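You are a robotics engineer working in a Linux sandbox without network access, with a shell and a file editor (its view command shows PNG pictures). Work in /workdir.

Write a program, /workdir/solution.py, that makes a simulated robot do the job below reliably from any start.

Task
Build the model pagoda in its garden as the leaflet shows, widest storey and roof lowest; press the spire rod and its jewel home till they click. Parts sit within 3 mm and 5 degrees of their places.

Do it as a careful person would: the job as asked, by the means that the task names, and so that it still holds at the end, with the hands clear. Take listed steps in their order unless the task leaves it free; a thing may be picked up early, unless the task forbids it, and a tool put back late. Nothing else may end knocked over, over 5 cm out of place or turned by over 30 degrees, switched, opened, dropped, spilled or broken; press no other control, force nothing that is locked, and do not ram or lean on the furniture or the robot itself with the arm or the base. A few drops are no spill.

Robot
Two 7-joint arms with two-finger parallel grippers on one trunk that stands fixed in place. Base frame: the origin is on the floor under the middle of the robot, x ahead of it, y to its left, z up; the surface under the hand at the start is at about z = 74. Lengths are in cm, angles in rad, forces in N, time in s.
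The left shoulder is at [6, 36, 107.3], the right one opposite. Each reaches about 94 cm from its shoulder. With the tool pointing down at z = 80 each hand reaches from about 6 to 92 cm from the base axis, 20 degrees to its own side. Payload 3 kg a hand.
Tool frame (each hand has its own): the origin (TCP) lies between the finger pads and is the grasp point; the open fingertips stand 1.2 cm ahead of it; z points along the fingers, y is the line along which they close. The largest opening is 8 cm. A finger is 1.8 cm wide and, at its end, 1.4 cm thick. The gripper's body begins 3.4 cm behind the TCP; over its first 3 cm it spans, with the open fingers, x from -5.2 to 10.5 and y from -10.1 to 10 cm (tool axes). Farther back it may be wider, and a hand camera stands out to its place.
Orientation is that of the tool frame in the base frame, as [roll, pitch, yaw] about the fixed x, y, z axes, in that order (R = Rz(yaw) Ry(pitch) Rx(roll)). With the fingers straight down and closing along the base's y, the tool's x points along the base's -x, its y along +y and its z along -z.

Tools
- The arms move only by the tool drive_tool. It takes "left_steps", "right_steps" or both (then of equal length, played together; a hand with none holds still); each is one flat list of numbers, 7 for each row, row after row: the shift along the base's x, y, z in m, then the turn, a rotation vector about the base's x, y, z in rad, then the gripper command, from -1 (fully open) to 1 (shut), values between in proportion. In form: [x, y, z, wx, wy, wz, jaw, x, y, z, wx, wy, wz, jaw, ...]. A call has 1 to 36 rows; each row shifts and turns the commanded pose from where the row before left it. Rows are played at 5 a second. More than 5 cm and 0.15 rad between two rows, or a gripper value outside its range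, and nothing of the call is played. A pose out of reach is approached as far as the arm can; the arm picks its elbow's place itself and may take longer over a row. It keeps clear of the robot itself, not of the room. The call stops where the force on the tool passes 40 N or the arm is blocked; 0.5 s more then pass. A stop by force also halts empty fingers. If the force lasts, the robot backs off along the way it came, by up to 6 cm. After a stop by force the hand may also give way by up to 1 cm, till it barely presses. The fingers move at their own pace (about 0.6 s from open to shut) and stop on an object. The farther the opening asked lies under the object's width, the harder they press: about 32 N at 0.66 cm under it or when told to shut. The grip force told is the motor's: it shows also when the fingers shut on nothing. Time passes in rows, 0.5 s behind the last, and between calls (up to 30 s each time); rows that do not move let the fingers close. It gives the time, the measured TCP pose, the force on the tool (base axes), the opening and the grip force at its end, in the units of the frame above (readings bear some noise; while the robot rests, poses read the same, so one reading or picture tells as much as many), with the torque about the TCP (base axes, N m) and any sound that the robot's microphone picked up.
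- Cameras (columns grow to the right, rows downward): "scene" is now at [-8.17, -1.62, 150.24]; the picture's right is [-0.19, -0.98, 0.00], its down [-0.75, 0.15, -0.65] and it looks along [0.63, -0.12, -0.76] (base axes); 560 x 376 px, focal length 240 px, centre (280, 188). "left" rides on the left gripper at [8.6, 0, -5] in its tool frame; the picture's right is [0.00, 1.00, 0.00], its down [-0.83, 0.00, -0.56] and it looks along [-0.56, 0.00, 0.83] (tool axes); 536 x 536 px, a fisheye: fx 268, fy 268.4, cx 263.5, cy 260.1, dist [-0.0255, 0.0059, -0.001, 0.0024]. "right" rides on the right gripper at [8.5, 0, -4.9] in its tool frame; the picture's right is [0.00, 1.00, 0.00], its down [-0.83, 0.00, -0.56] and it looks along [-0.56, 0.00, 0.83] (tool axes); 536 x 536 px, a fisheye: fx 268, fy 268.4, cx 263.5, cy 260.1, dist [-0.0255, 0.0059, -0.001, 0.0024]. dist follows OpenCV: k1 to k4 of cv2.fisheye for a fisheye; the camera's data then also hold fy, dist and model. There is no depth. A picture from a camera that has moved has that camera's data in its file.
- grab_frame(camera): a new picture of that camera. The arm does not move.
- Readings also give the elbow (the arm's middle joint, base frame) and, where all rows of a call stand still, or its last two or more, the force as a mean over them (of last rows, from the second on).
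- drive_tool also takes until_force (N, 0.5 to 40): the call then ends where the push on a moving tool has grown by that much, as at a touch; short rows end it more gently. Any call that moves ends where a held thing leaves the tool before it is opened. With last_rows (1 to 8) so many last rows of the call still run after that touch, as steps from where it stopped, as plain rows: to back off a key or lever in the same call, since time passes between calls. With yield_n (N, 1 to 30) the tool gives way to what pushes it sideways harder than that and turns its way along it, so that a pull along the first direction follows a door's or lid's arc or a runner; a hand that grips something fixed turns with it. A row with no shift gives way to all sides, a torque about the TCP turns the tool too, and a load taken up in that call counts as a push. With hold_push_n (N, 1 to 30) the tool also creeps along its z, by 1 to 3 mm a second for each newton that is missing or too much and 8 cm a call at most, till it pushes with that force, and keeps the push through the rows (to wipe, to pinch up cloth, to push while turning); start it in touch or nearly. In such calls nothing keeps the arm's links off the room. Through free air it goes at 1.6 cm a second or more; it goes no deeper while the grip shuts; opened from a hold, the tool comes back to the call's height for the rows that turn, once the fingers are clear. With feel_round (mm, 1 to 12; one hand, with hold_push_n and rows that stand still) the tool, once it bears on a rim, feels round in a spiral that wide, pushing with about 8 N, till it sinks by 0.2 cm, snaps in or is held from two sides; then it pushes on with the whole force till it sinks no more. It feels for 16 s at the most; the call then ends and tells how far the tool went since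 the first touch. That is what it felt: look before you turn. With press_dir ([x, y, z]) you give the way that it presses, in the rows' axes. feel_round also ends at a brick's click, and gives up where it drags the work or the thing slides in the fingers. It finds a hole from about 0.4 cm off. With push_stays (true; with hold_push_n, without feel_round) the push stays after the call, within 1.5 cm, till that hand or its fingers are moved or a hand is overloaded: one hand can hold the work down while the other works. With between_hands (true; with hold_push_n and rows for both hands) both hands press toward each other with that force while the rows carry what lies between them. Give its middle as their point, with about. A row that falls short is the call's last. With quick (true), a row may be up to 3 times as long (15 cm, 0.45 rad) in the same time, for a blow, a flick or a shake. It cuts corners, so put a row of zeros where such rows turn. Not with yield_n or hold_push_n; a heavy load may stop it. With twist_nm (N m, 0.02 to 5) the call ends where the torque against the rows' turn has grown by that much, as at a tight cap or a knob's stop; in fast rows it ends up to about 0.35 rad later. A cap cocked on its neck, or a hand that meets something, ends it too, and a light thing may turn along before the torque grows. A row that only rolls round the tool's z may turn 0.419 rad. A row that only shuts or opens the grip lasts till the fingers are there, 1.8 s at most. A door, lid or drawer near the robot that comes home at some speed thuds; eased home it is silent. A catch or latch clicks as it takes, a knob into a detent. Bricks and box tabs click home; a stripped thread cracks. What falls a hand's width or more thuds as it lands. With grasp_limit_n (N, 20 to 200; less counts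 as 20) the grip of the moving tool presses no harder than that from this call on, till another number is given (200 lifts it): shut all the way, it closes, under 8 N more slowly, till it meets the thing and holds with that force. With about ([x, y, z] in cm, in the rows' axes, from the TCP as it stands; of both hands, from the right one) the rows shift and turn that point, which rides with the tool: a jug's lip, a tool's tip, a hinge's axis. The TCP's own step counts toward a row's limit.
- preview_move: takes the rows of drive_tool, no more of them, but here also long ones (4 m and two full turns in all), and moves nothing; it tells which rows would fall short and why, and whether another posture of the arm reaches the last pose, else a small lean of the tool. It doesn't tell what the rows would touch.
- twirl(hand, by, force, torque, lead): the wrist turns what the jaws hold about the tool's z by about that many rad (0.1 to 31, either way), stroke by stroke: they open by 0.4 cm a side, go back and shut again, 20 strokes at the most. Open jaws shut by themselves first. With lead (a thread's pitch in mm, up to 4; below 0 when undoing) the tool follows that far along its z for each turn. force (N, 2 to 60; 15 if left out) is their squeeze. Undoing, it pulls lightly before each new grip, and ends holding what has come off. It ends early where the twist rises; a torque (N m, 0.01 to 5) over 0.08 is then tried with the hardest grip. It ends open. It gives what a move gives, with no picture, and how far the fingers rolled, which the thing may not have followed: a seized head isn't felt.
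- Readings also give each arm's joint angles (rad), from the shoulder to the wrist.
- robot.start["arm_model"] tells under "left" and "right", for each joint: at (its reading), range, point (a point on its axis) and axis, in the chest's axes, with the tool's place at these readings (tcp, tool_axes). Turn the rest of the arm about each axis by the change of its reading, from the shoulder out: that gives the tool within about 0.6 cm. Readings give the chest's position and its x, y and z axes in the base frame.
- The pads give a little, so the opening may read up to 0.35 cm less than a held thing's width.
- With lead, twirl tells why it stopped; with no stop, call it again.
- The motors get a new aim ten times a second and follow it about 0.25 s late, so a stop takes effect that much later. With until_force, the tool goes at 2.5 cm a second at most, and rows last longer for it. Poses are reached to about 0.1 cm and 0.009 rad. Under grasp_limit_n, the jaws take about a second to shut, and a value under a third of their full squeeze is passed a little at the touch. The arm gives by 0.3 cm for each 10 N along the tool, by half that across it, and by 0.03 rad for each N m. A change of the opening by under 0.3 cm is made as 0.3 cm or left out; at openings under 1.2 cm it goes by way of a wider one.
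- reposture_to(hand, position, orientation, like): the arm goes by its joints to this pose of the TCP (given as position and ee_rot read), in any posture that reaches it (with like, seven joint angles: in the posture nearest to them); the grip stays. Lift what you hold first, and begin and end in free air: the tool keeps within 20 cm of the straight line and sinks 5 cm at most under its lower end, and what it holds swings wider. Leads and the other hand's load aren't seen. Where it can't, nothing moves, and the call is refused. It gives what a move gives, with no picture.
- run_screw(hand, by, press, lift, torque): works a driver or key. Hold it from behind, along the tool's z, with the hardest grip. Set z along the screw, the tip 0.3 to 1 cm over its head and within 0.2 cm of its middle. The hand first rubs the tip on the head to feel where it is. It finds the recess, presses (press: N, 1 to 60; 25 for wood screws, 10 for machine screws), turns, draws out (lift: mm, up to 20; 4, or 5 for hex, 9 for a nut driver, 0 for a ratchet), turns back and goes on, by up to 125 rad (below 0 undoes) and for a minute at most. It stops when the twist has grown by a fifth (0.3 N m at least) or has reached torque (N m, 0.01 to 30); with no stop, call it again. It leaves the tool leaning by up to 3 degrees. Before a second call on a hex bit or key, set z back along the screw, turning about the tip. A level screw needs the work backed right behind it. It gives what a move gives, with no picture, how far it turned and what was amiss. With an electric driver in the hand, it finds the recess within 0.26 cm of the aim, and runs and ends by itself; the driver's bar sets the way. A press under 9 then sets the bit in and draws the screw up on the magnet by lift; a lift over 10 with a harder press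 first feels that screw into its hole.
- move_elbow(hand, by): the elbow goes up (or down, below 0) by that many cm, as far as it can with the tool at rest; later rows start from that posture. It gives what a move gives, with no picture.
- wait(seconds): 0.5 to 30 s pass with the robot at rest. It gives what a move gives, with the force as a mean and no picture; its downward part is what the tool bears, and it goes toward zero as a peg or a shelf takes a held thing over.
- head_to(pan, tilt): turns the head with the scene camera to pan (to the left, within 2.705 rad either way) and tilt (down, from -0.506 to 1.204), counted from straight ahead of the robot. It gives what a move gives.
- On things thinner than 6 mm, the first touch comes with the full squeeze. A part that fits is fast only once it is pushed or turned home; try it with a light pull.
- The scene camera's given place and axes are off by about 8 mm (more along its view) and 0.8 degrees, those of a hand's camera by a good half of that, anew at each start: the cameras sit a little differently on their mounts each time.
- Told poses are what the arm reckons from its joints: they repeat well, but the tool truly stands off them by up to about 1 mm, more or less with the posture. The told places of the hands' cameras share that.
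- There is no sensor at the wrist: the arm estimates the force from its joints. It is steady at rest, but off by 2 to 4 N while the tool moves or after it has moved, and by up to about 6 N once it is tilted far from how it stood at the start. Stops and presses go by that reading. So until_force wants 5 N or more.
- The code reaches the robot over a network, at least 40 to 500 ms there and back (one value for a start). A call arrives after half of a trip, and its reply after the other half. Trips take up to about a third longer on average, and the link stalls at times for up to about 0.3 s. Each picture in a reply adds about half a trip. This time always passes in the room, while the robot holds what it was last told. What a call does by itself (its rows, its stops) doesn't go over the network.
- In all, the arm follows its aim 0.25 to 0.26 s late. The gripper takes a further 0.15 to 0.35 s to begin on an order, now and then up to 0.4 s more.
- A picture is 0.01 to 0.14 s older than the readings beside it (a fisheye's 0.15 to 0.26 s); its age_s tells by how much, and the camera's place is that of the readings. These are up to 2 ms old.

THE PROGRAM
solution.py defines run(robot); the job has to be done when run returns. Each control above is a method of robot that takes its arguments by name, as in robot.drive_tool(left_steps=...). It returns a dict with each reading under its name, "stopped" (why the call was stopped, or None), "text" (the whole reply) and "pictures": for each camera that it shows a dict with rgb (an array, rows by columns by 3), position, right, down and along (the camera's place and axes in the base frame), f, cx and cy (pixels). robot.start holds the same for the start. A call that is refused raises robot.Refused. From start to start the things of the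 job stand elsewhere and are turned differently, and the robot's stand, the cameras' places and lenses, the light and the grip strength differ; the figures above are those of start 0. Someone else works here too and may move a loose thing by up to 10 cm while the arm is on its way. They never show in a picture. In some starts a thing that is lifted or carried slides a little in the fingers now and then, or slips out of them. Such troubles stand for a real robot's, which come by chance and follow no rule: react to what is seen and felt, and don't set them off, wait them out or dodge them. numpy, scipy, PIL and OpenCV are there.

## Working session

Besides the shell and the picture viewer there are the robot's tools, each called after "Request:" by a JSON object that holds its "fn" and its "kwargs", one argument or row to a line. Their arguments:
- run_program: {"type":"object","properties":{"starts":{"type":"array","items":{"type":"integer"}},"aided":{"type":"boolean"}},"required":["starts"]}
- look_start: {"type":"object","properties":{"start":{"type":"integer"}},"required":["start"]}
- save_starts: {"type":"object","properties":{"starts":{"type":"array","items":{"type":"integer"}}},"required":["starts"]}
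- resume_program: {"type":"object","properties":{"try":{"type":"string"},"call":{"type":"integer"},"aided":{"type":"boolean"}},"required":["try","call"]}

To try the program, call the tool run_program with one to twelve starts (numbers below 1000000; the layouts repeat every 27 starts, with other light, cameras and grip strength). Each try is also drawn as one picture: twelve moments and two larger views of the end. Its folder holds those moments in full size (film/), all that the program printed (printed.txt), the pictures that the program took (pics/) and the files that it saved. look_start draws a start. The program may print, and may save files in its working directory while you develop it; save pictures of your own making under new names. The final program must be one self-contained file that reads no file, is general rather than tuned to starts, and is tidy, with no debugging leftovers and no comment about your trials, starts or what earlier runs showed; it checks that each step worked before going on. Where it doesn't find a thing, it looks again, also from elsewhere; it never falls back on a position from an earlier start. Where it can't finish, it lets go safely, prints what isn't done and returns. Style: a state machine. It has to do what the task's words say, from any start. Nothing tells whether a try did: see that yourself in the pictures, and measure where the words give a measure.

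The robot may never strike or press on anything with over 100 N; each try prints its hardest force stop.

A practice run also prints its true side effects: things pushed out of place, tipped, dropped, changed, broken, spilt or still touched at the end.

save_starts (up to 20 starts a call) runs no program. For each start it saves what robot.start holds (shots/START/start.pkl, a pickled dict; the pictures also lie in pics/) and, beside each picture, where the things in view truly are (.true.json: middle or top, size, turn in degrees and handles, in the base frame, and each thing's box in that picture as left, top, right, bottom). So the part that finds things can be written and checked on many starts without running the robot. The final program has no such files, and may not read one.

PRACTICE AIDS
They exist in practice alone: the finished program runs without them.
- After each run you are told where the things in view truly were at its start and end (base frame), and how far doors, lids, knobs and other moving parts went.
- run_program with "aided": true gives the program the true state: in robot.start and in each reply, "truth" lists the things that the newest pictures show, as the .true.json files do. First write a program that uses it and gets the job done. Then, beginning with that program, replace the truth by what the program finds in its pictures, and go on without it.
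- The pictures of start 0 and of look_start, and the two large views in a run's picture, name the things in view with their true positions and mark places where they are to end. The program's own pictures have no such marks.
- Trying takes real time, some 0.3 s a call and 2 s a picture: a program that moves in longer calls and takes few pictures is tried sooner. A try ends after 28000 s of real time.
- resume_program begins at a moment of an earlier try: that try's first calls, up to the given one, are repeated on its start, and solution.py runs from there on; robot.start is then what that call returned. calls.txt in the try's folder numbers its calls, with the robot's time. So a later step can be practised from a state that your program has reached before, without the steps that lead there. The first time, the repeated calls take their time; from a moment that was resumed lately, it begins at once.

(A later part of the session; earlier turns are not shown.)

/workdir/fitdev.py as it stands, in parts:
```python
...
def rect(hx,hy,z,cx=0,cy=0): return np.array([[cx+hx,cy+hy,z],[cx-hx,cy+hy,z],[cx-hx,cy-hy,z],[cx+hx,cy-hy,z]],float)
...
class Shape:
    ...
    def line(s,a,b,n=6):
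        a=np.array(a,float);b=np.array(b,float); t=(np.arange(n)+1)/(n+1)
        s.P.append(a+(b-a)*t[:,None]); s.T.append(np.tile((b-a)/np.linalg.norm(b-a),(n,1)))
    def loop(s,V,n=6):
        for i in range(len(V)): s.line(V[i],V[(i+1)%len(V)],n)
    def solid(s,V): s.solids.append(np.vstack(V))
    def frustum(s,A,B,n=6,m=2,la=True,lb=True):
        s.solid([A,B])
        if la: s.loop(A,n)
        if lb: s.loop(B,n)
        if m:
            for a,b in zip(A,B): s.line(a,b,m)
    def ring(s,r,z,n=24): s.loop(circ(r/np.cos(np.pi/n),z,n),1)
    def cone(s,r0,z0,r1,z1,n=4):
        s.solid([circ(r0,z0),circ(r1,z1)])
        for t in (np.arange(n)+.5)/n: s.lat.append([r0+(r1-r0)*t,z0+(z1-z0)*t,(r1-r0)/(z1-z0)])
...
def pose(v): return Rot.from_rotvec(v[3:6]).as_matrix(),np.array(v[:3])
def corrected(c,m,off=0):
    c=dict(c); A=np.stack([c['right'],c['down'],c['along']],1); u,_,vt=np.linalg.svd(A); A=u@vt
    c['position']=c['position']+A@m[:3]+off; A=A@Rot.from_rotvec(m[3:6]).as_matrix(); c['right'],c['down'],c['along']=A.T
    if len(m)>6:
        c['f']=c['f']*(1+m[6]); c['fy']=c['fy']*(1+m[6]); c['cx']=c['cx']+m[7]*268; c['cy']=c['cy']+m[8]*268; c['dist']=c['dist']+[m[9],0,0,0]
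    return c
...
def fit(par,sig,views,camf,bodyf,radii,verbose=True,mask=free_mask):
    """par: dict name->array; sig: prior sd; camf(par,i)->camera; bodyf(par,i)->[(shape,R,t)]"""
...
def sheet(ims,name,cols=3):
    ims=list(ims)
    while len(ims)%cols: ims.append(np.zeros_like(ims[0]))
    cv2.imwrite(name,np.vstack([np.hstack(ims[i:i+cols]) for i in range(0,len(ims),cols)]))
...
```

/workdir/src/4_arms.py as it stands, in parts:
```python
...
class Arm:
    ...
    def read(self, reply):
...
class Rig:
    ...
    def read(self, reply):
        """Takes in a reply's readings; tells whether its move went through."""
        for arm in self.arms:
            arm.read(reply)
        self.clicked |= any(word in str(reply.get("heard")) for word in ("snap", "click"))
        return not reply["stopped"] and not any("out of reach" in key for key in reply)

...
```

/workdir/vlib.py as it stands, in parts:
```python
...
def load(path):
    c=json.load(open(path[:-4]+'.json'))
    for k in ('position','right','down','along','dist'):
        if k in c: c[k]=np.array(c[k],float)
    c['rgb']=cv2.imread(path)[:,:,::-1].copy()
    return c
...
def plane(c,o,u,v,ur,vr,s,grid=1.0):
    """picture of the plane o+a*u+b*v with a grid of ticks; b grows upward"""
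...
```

View /workdir/v/a.png

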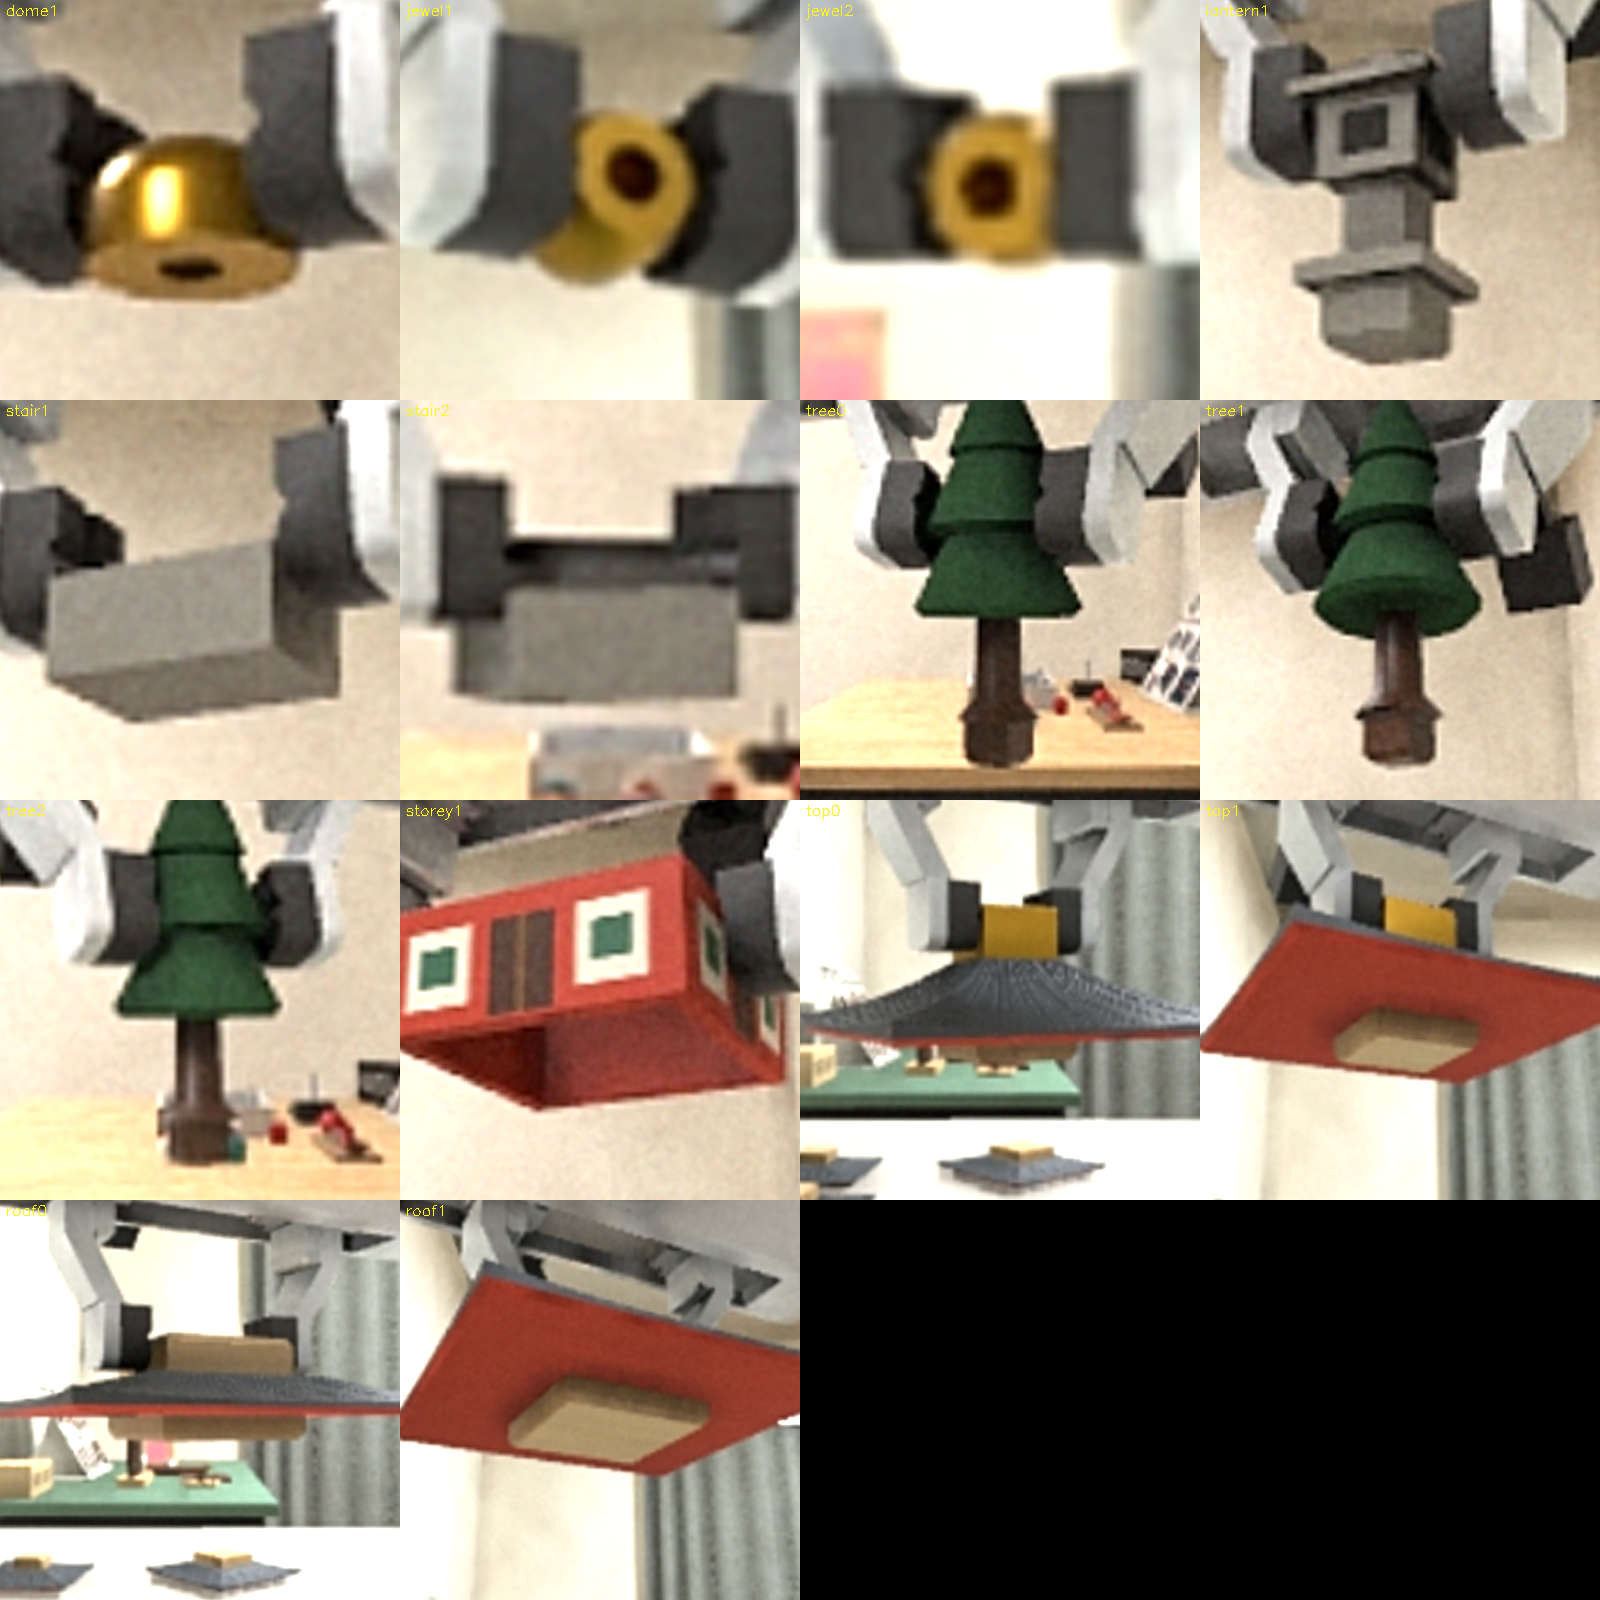

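```bash
cd /workdir; cat > v/s5.py <<'E'
import sys
from fitdev import *
par0=pickle.load(open('cal1.pkl','rb'))
def L(n,r='015'):
    c=pickle.load(open(f'runs/{r}_start0/{n}.pkl','rb')); return corrected(c,par0[c['hand']],par0['loff'] if c['hand']=='left' else 0)
def rv(R): return Rot.from_matrix(R).as_rotvec()
def job(name,shapef,g0,gs,tcpz,yaw_tool,part_yaw,xy,tilt=0,extra=(),radii=(5,4,3,2,1.5,1.5),held_rot=None):
    import os
    held=[L(name+k) for k in('0','1','_own') if os.path.exists(f'runs/015_start0/{name}{k}.pkl')]; tab=[L(name+'_hover')]+[L(n,'005') for n in extra]
    A=tab[0]['hand']; Tg=L(name+'_grip')['tools'][A]; Th=held[-1]['tools'][A]
    P=np.eye(4); P[:3,:3]=Rot.from_euler('z',part_yaw,degrees=True).as_matrix(); P[:3,3]=[*xy,74]
    H=Th@np.linalg.inv(Tg)@P
    views=held+tab
    par={'g':np.array(g0,float),'t':np.r_[P[:3,3],rv(P[:3,:3])],'h':np.r_[H[:3,3],rv(H[:3,:3])],'off':np.zeros((len(views),3))}
    sig={'g':gs,'t':[.2,.2,.01,0,0,.05],'h':[.15,.15,.15,.03,.03,.03],'off':.04}
    cache={}
    def sh(g):
        k=tuple(g)
        if k not in cache: cache[k]=shapef(g)
        return cache[k]
    def camf(p,i): c=dict(views[i]); c['position']=c['position']+p['off'][i]; return c
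    def bodyf(p,i): return [(sh(p['g']),*pose(p['h'] if i<len(held) else p['t']))]
    def mask(c,uv): return (np.hypot(uv[:,0]-263.5,uv[:,1]-260)<285)&(uv.min(1)>8)&(uv.max(1)<528)&(uv[:,1]<415)
    p,draw=fit(par,sig,views,camf,bodyf,radii,verbose=False,mask=mask); print(name,np.round(p['g'],3),p['t'][:3])
    return [draw(i,320) for i in range(len(views))]
def eave(s,e,z,up,n=8):
    u=np.linspace(-1,1,n+1)
    for k in range(4):
        R=Rot.from_euler('z',90*k,degrees=True).as_matrix(); Q=np.stack([np.full(n+1,e),u*e,z+up*u*u],1)@R.T
        for a,b in zip(Q,Q[1:]): s.line(a,b,2)
def roof(g):
    e,z0,u0,z1,u1,ft,fz,b,bc,bz,bt,p,pc,pt=g
    s=Shape(); eave(s,e,z0,u0); eave(s,e,z1,u1); s.solid([rect(e-.02,e-.02,z0+u0),rect(e-.02,e-.02,z1)]); s.solid([rect(e-1.5,e-1.5,z1),rect(ft,ft,fz)])
    s.frustum(rect(b,b,fz),rect(b,b,bc),6,2); s.frustum(rect(b,b,bc),rect(bt,bt,bz),6,0,la=False)
    s.frustum(rect(p,p,pc),rect(p,p,z0),6,2); s.frustum(rect(pt,pt,0),rect(p,p,pc),6,0,lb=False)
    return s
def top(g):
    e,z0,u0,z1,u1,b,fz,bz,h,p,pc,pt=g
    s=Shape(); eave(s,e,z0,u0); eave(s,e,z1,u1); s.solid([rect(e-.02,e-.02,z0+u0),rect(e-.02,e-.02,z1)]); s.solid([rect(e-2,e-2,z1),rect(b,b,fz)])
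    s.frustum(rect(b,b,fz),rect(b,b,bz),6,3); s.loop(rect(h,h,bz),2)
    s.frustum(rect(p,p,pc),rect(p,p,z0),6,2); s.frustum(rect(pt,pt,0),rect(p,p,pc),6,0,lb=False)
    return s
def storey(g):
    o,i,h=g; s=Shape()
    for k in range(4):
        R=Rot.from_euler('z',90*k,degrees=True).as_matrix(); s.solid([rect((o-i)/2,o,z,(o+i)/2)@R.T for z in(0,h)])
    for z in(0,h): s.loop(rect(o,o,z),8); s.loop(rect(i,i,z),8)
    for a in rect(o,o,0): s.line(a,a+[0,0,h],4)
    return s
def lantern(g):
    p,pz,pl,plz,plz2,po,poz,b,bz,r,rz,tz,tr=g; s=Shape()
    s.frustum(rect(p,p,.1),rect(p,p,pz),3,2,la=False,lb=False); s.loop(rect(p-.1,p-.1,0),3); s.frustum(rect(pl,pl,pz),rect(pl,pl,plz),4,0); s.solid([rect(pl,pl,plz),rect(po,po,plz2)])
    s.frustum(rect(po,po,plz2),rect(po,po,poz),0,3); s.frustum(rect(b,b,poz),rect(b,b,bz),4,3,lb=False); s.frustum(rect(r,r,bz),rect(r,r,rz),5,0); s.frustum(rect(r,r,rz),rect(tr,tr,tz),0,3)
    return s
def stair(g):
    w,d,x1,x2,h1,h2,h3=g; s=Shape(); prof=[(-d,0),(-d,h1),(x1,h1),(x1,h2),(x2,h2),(x2,h3),(d,h3),(d,0)]
    for a,h in((-d,h1),(x1,h2),(x2,h3)): s.solid([rect((d-a)/2,w,z,(d+a)/2) for z in(0,h)])
    for (a,b),(c,e) in zip(prof,prof[1:]+prof[:1]):
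        s.line([a,-w,b],[a,w,b],7)
        for y in(-w,w): s.line([a,y,b],[c,y,e],max(1,int(np.hypot(c-a,e-b)/.35)) if 0 else 2)
    return s
def tree(g):
    p,pz,cr,cz,t0,t1,r0,z0,r1,r2,z2,r3,r4,z4,r5,z5=g; s=Shape()
    for pr in([(cr,pz),(t0,cz)],[(t0,cz),(t1,z0)],[(r0,z0),(r1,z2)],[(r2,z2),(r3,z4)],[(r4,z4),(r5,z5)]): s.cone(*pr[0],*pr[1],4)
    for r,z in((cr,pz),(r0,z0),(r2,z2),(r4,z4)): s.ring(r,z,16)
    s.frustum(rect(p,p,.1),rect(p,p,pz),2,3,la=False,lb=False); s.loop(rect(p-.1,p-.1,0),2)
    return s
def dome(g):
    r0,r1,r2,r3,r4,h,b=g; s=Shape(); pr=[(r0,0),(r1,.3),(r2,.65),(r3,.95),(r4,h)]
    for a,c in zip(pr,pr[1:]): s.cone(*a,*c,2)
    s.ring(r0,0,20); s.ring(b,0,10); s.ring(b,h,10); return s
if __name__=='__main__':
  w=sys.argv[1]; ims=[]
  if w=='a':
    ims+=job('roof',roof,[5.45,.7,.12,.95,.2,2.4,1.8,1.967,2.65,2.87,1.83,2.217,.2,2.08],.1,77.2,-4,-94,(72.1,-36.2))
    ims+=job('top',top,[4.7,.7,.12,.95,.2,1.12,2.7,4.1,.33,1.467,.2,1.33],.1,78.1,8,-82,(79.7,-13.4),extra=('toproof_a','toproof_b'))
    ims+=job('storey',storey,[2.65,2.25,2.2],.1,76,0,80,(53.2,12.2))
  else:
    ims+=job('lantern',lantern,[.68,.9,1,1.2,1.45,.48,2.55,.8,3.8,1.15,4,4.7,.1],.08,0,0,138,(38.1,14.2),radii=(3,2,2,1.5,1.5))
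    ims+=job('stair',stair,[1.5,1.1,-.36,.35,1.32,1.68,2],.08,0,0,215,(67.6,31.2),extra=('stair_a','stair_b','stair_c'),radii=(3,2,2,1.5,1.5))
    ims+=job('tree',tree,[.48,.9,.82,1.4,.47,.42,1.7,2.95,1.05,1.37,4.65,.8,.97,6.15,.05,8.3],.08,0,0,175,(88.1,20),extra=('tree_a',),radii=(3,2,2,1.5,1.5))
    ims+=job('dome',dome,[1.05,1.02,.9,.7,.45,1.2,.33],.08,0,0,0,(79.3,19.4),radii=(3,2,2,1.5,1.5))
  sheet(ims,'v/%s.png'%w,5)
E
python v/s5.py a; python v/s5.py b
```

```text
roof [5.479 0.784 0.018 0.939 0.198 2.4   1.766 1.986 2.654 2.94  1.916 2.205 0.25  2.109] [ 72.065 -36.215  73.998]
top [4.738 0.785 0.067 0.915 0.203 1.106 2.713 4.052 0.32  1.353 0.011 1.339] [ 79.692 -13.418  73.999]
storey [2.652 2.267 2.151] [53.116 12.13  74.001]
lantern [0.707 0.886 1.001 1.192 1.45  0.508 2.499 0.8   3.784 1.15  4.006 4.778 0.161] [38.009 14.19  73.999]
stair [ 1.49   1.105 -0.374  0.304  1.298  1.63   1.956] [67.528 31.152 74.   ]
tree [0.51  0.867 0.824 1.303 0.479 0.442 1.673 3.069 0.956 1.383 4.675 0.811 0.986 6.182 0.082 8.314] [88.043 19.988 74.002]
dome [1.04  1.041 0.985 0.709 0.464 1.224 0.314] [79.242 19.353 74.   ]
```

View /workdir/v/a.png

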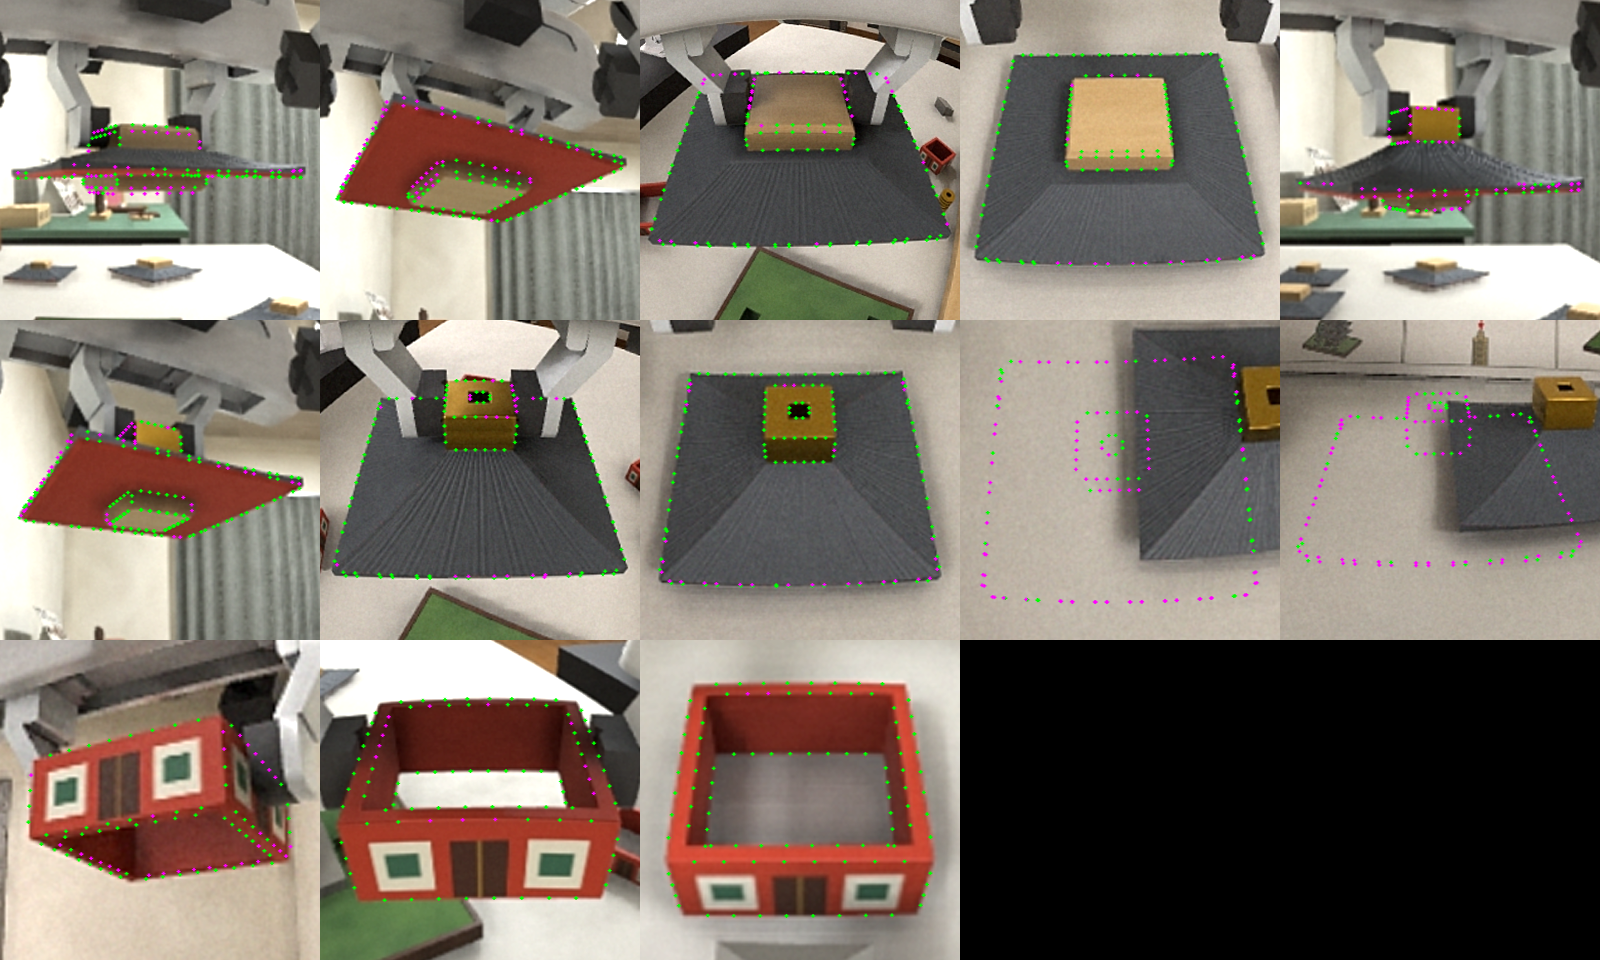

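View /workdir/v/b.png

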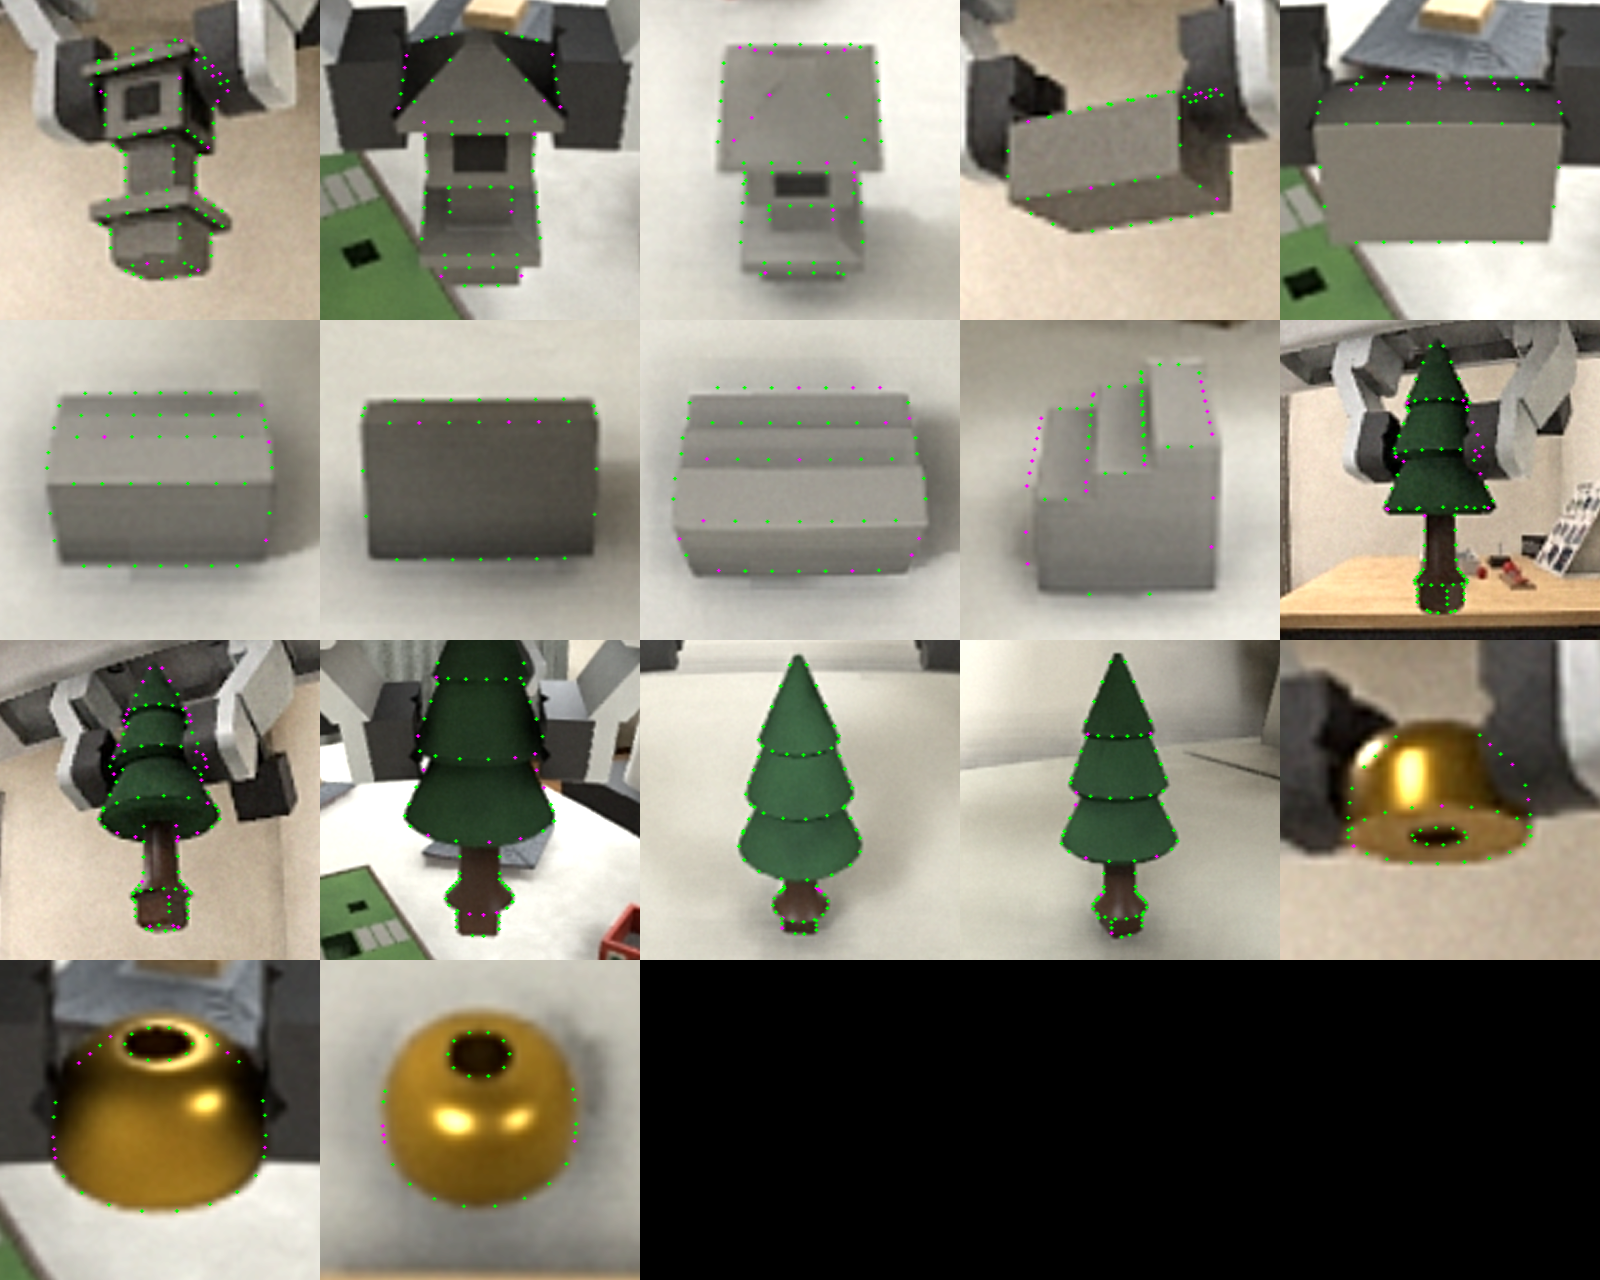

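```bash
cd /workdir; cat > v/s6.py <<'E'
import sys; sys.argv=['','x']
exec(open('v/s5.py').read().split("if __name__")[0])
from vlib import plane
ZS=[0,.25,.6,1.0,1.35,1.7,2.0]
def jewel(g):
    s=Shape(); pr=list(zip(g[:7],ZS))+[(.05,g[7])]
    for a,c in zip(pr,pr[1:]): s.cone(*a,*c,2)
    s.ring(g[0],0,14); s.ring(g[8],0,8); return s
views=[L('jewel_a','005'),L('jewel_b','005'),L('jewel_hover'),L('jew0','009'),L('jew1','009'),L('jewel1'),L('jewel2')]
Tg=L('jewel_grip')['tools']['right']
ax=Tg[:3,0]; P=np.eye(4); P[:3,:3]=Rot.from_euler('ZY',[np.arctan2(ax[1],ax[0]),np.pi/2]).as_matrix(); P[:3,3]=np.array([74.68,-23.55,74.8])-ax*1.0
par={'g':np.array([.62,.76,.8,.8,.68,.42,.18,2.25,.3]),'t':np.r_[P[:3,3],rv(P[:3,:3])],'off':np.zeros((len(views),3))}
sig={'g':.08,'t':[.2,.2,.1,.1,.1,.1],'off':.04}
def camf(p,i): c=dict(views[i]); c['position']=c['position']+p['off'][i]; return c
def bodyf(p,i):
    R,t=pose(p['t'])
    if i>=5: M=views[i]['tools']['right']@np.linalg.inv(Tg); R,t=M[:3,:3]@R,M[:3,:3]@t+M[:3,3]
    return [(jewel(p['g']),R,t)]
p,draw=fit(par,sig,views,camf,bodyf,(5,4,3,2,1.5,1.5),verbose=False,mask=lambda c,uv:uv[:,1]<415); R,t=pose(p['t']); print(p['g'],t,R[:,2])
ims=[draw(i,400) for i in range(len(views))]
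c=views[1]; a=np.cross(R[:,2],t-c['position']); a/=np.linalg.norm(a)
ims.append(plane(c,t,a,R[:,2],(-1.6,1.6),(-.5,2.7),125,.5)[:400,:400])
sheet(ims,'v/a.png',4)
E
python v/s6.py
```

```text
[0.606 0.644 0.784 0.786 0.765 0.405 0.085 2.245 0.289] [ 74.764 -24.434  74.68 ] [-0.12   0.989  0.085]
```

View /workdir/v/a.png

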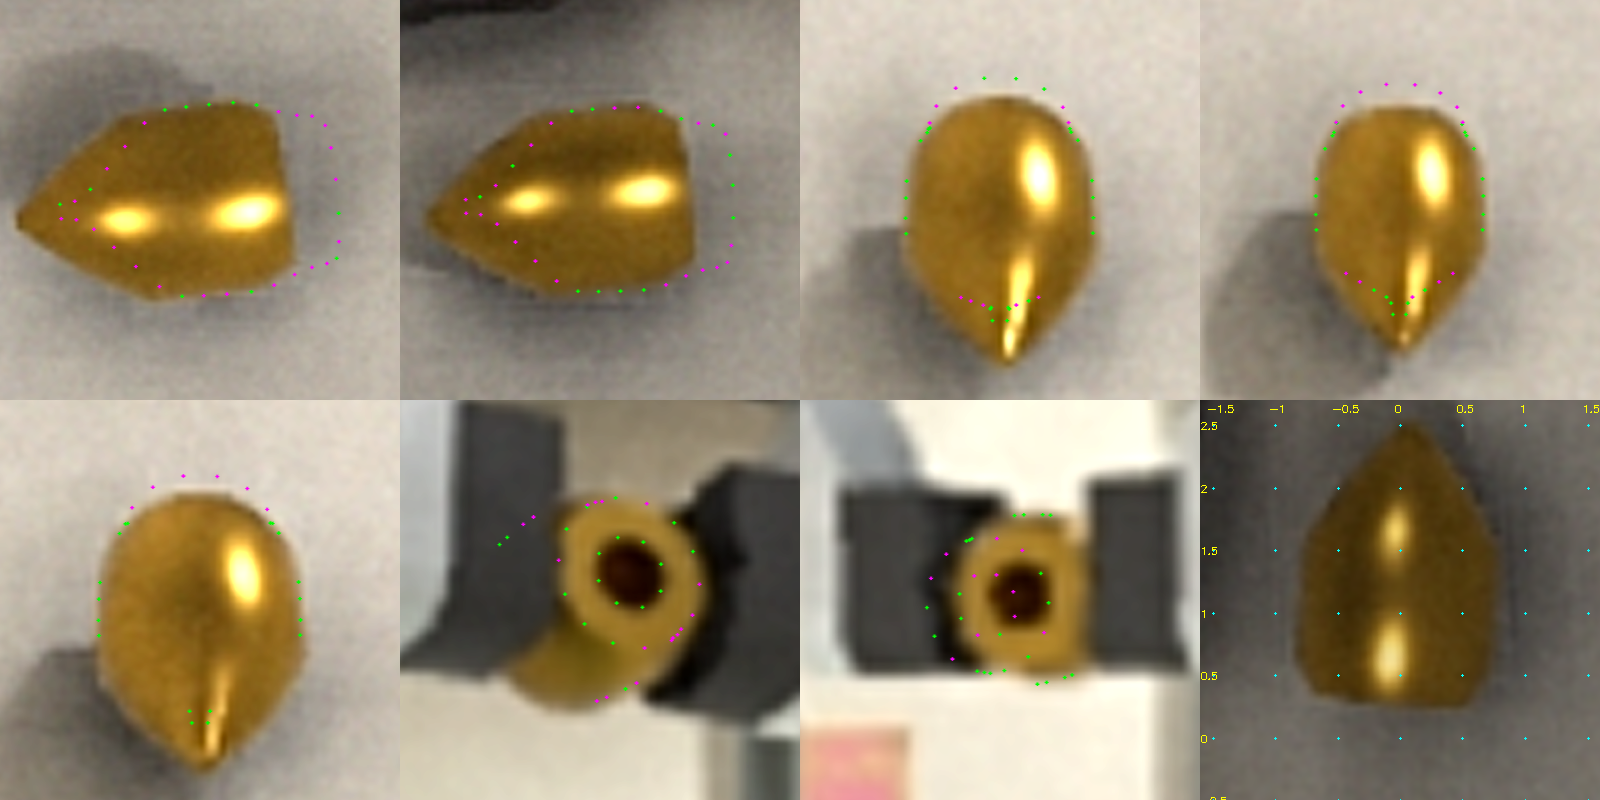

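```bash
cd /workdir; sed -i 's/^ZS=.*/ZS=None/; s/pr=list(zip(g\[:7\],ZS))+\[(.05,g\[7\])\]/pr=[(g[0],0),(g[1],g[2]),(g[3],g[4]),(g[5],g[6]),(.05,g[7])]/; s/-ax\*1.0/-ax*0.68/; s/\[.62,.76,.8,.8,.68,.42,.18,2.25,.3\]/[.63,.78,.3,.8,1.2,.44,1.75,2.25,.3]/; s/,L(.jewel2.)\]/]/' v/s6.py; python v/s6.py
```

```text
[0.619 0.781 0.295 0.775 1.194 0.441 1.753 2.254 0.304] [ 74.758 -24.132  74.792] [-0.143  0.99  -0.009]
```

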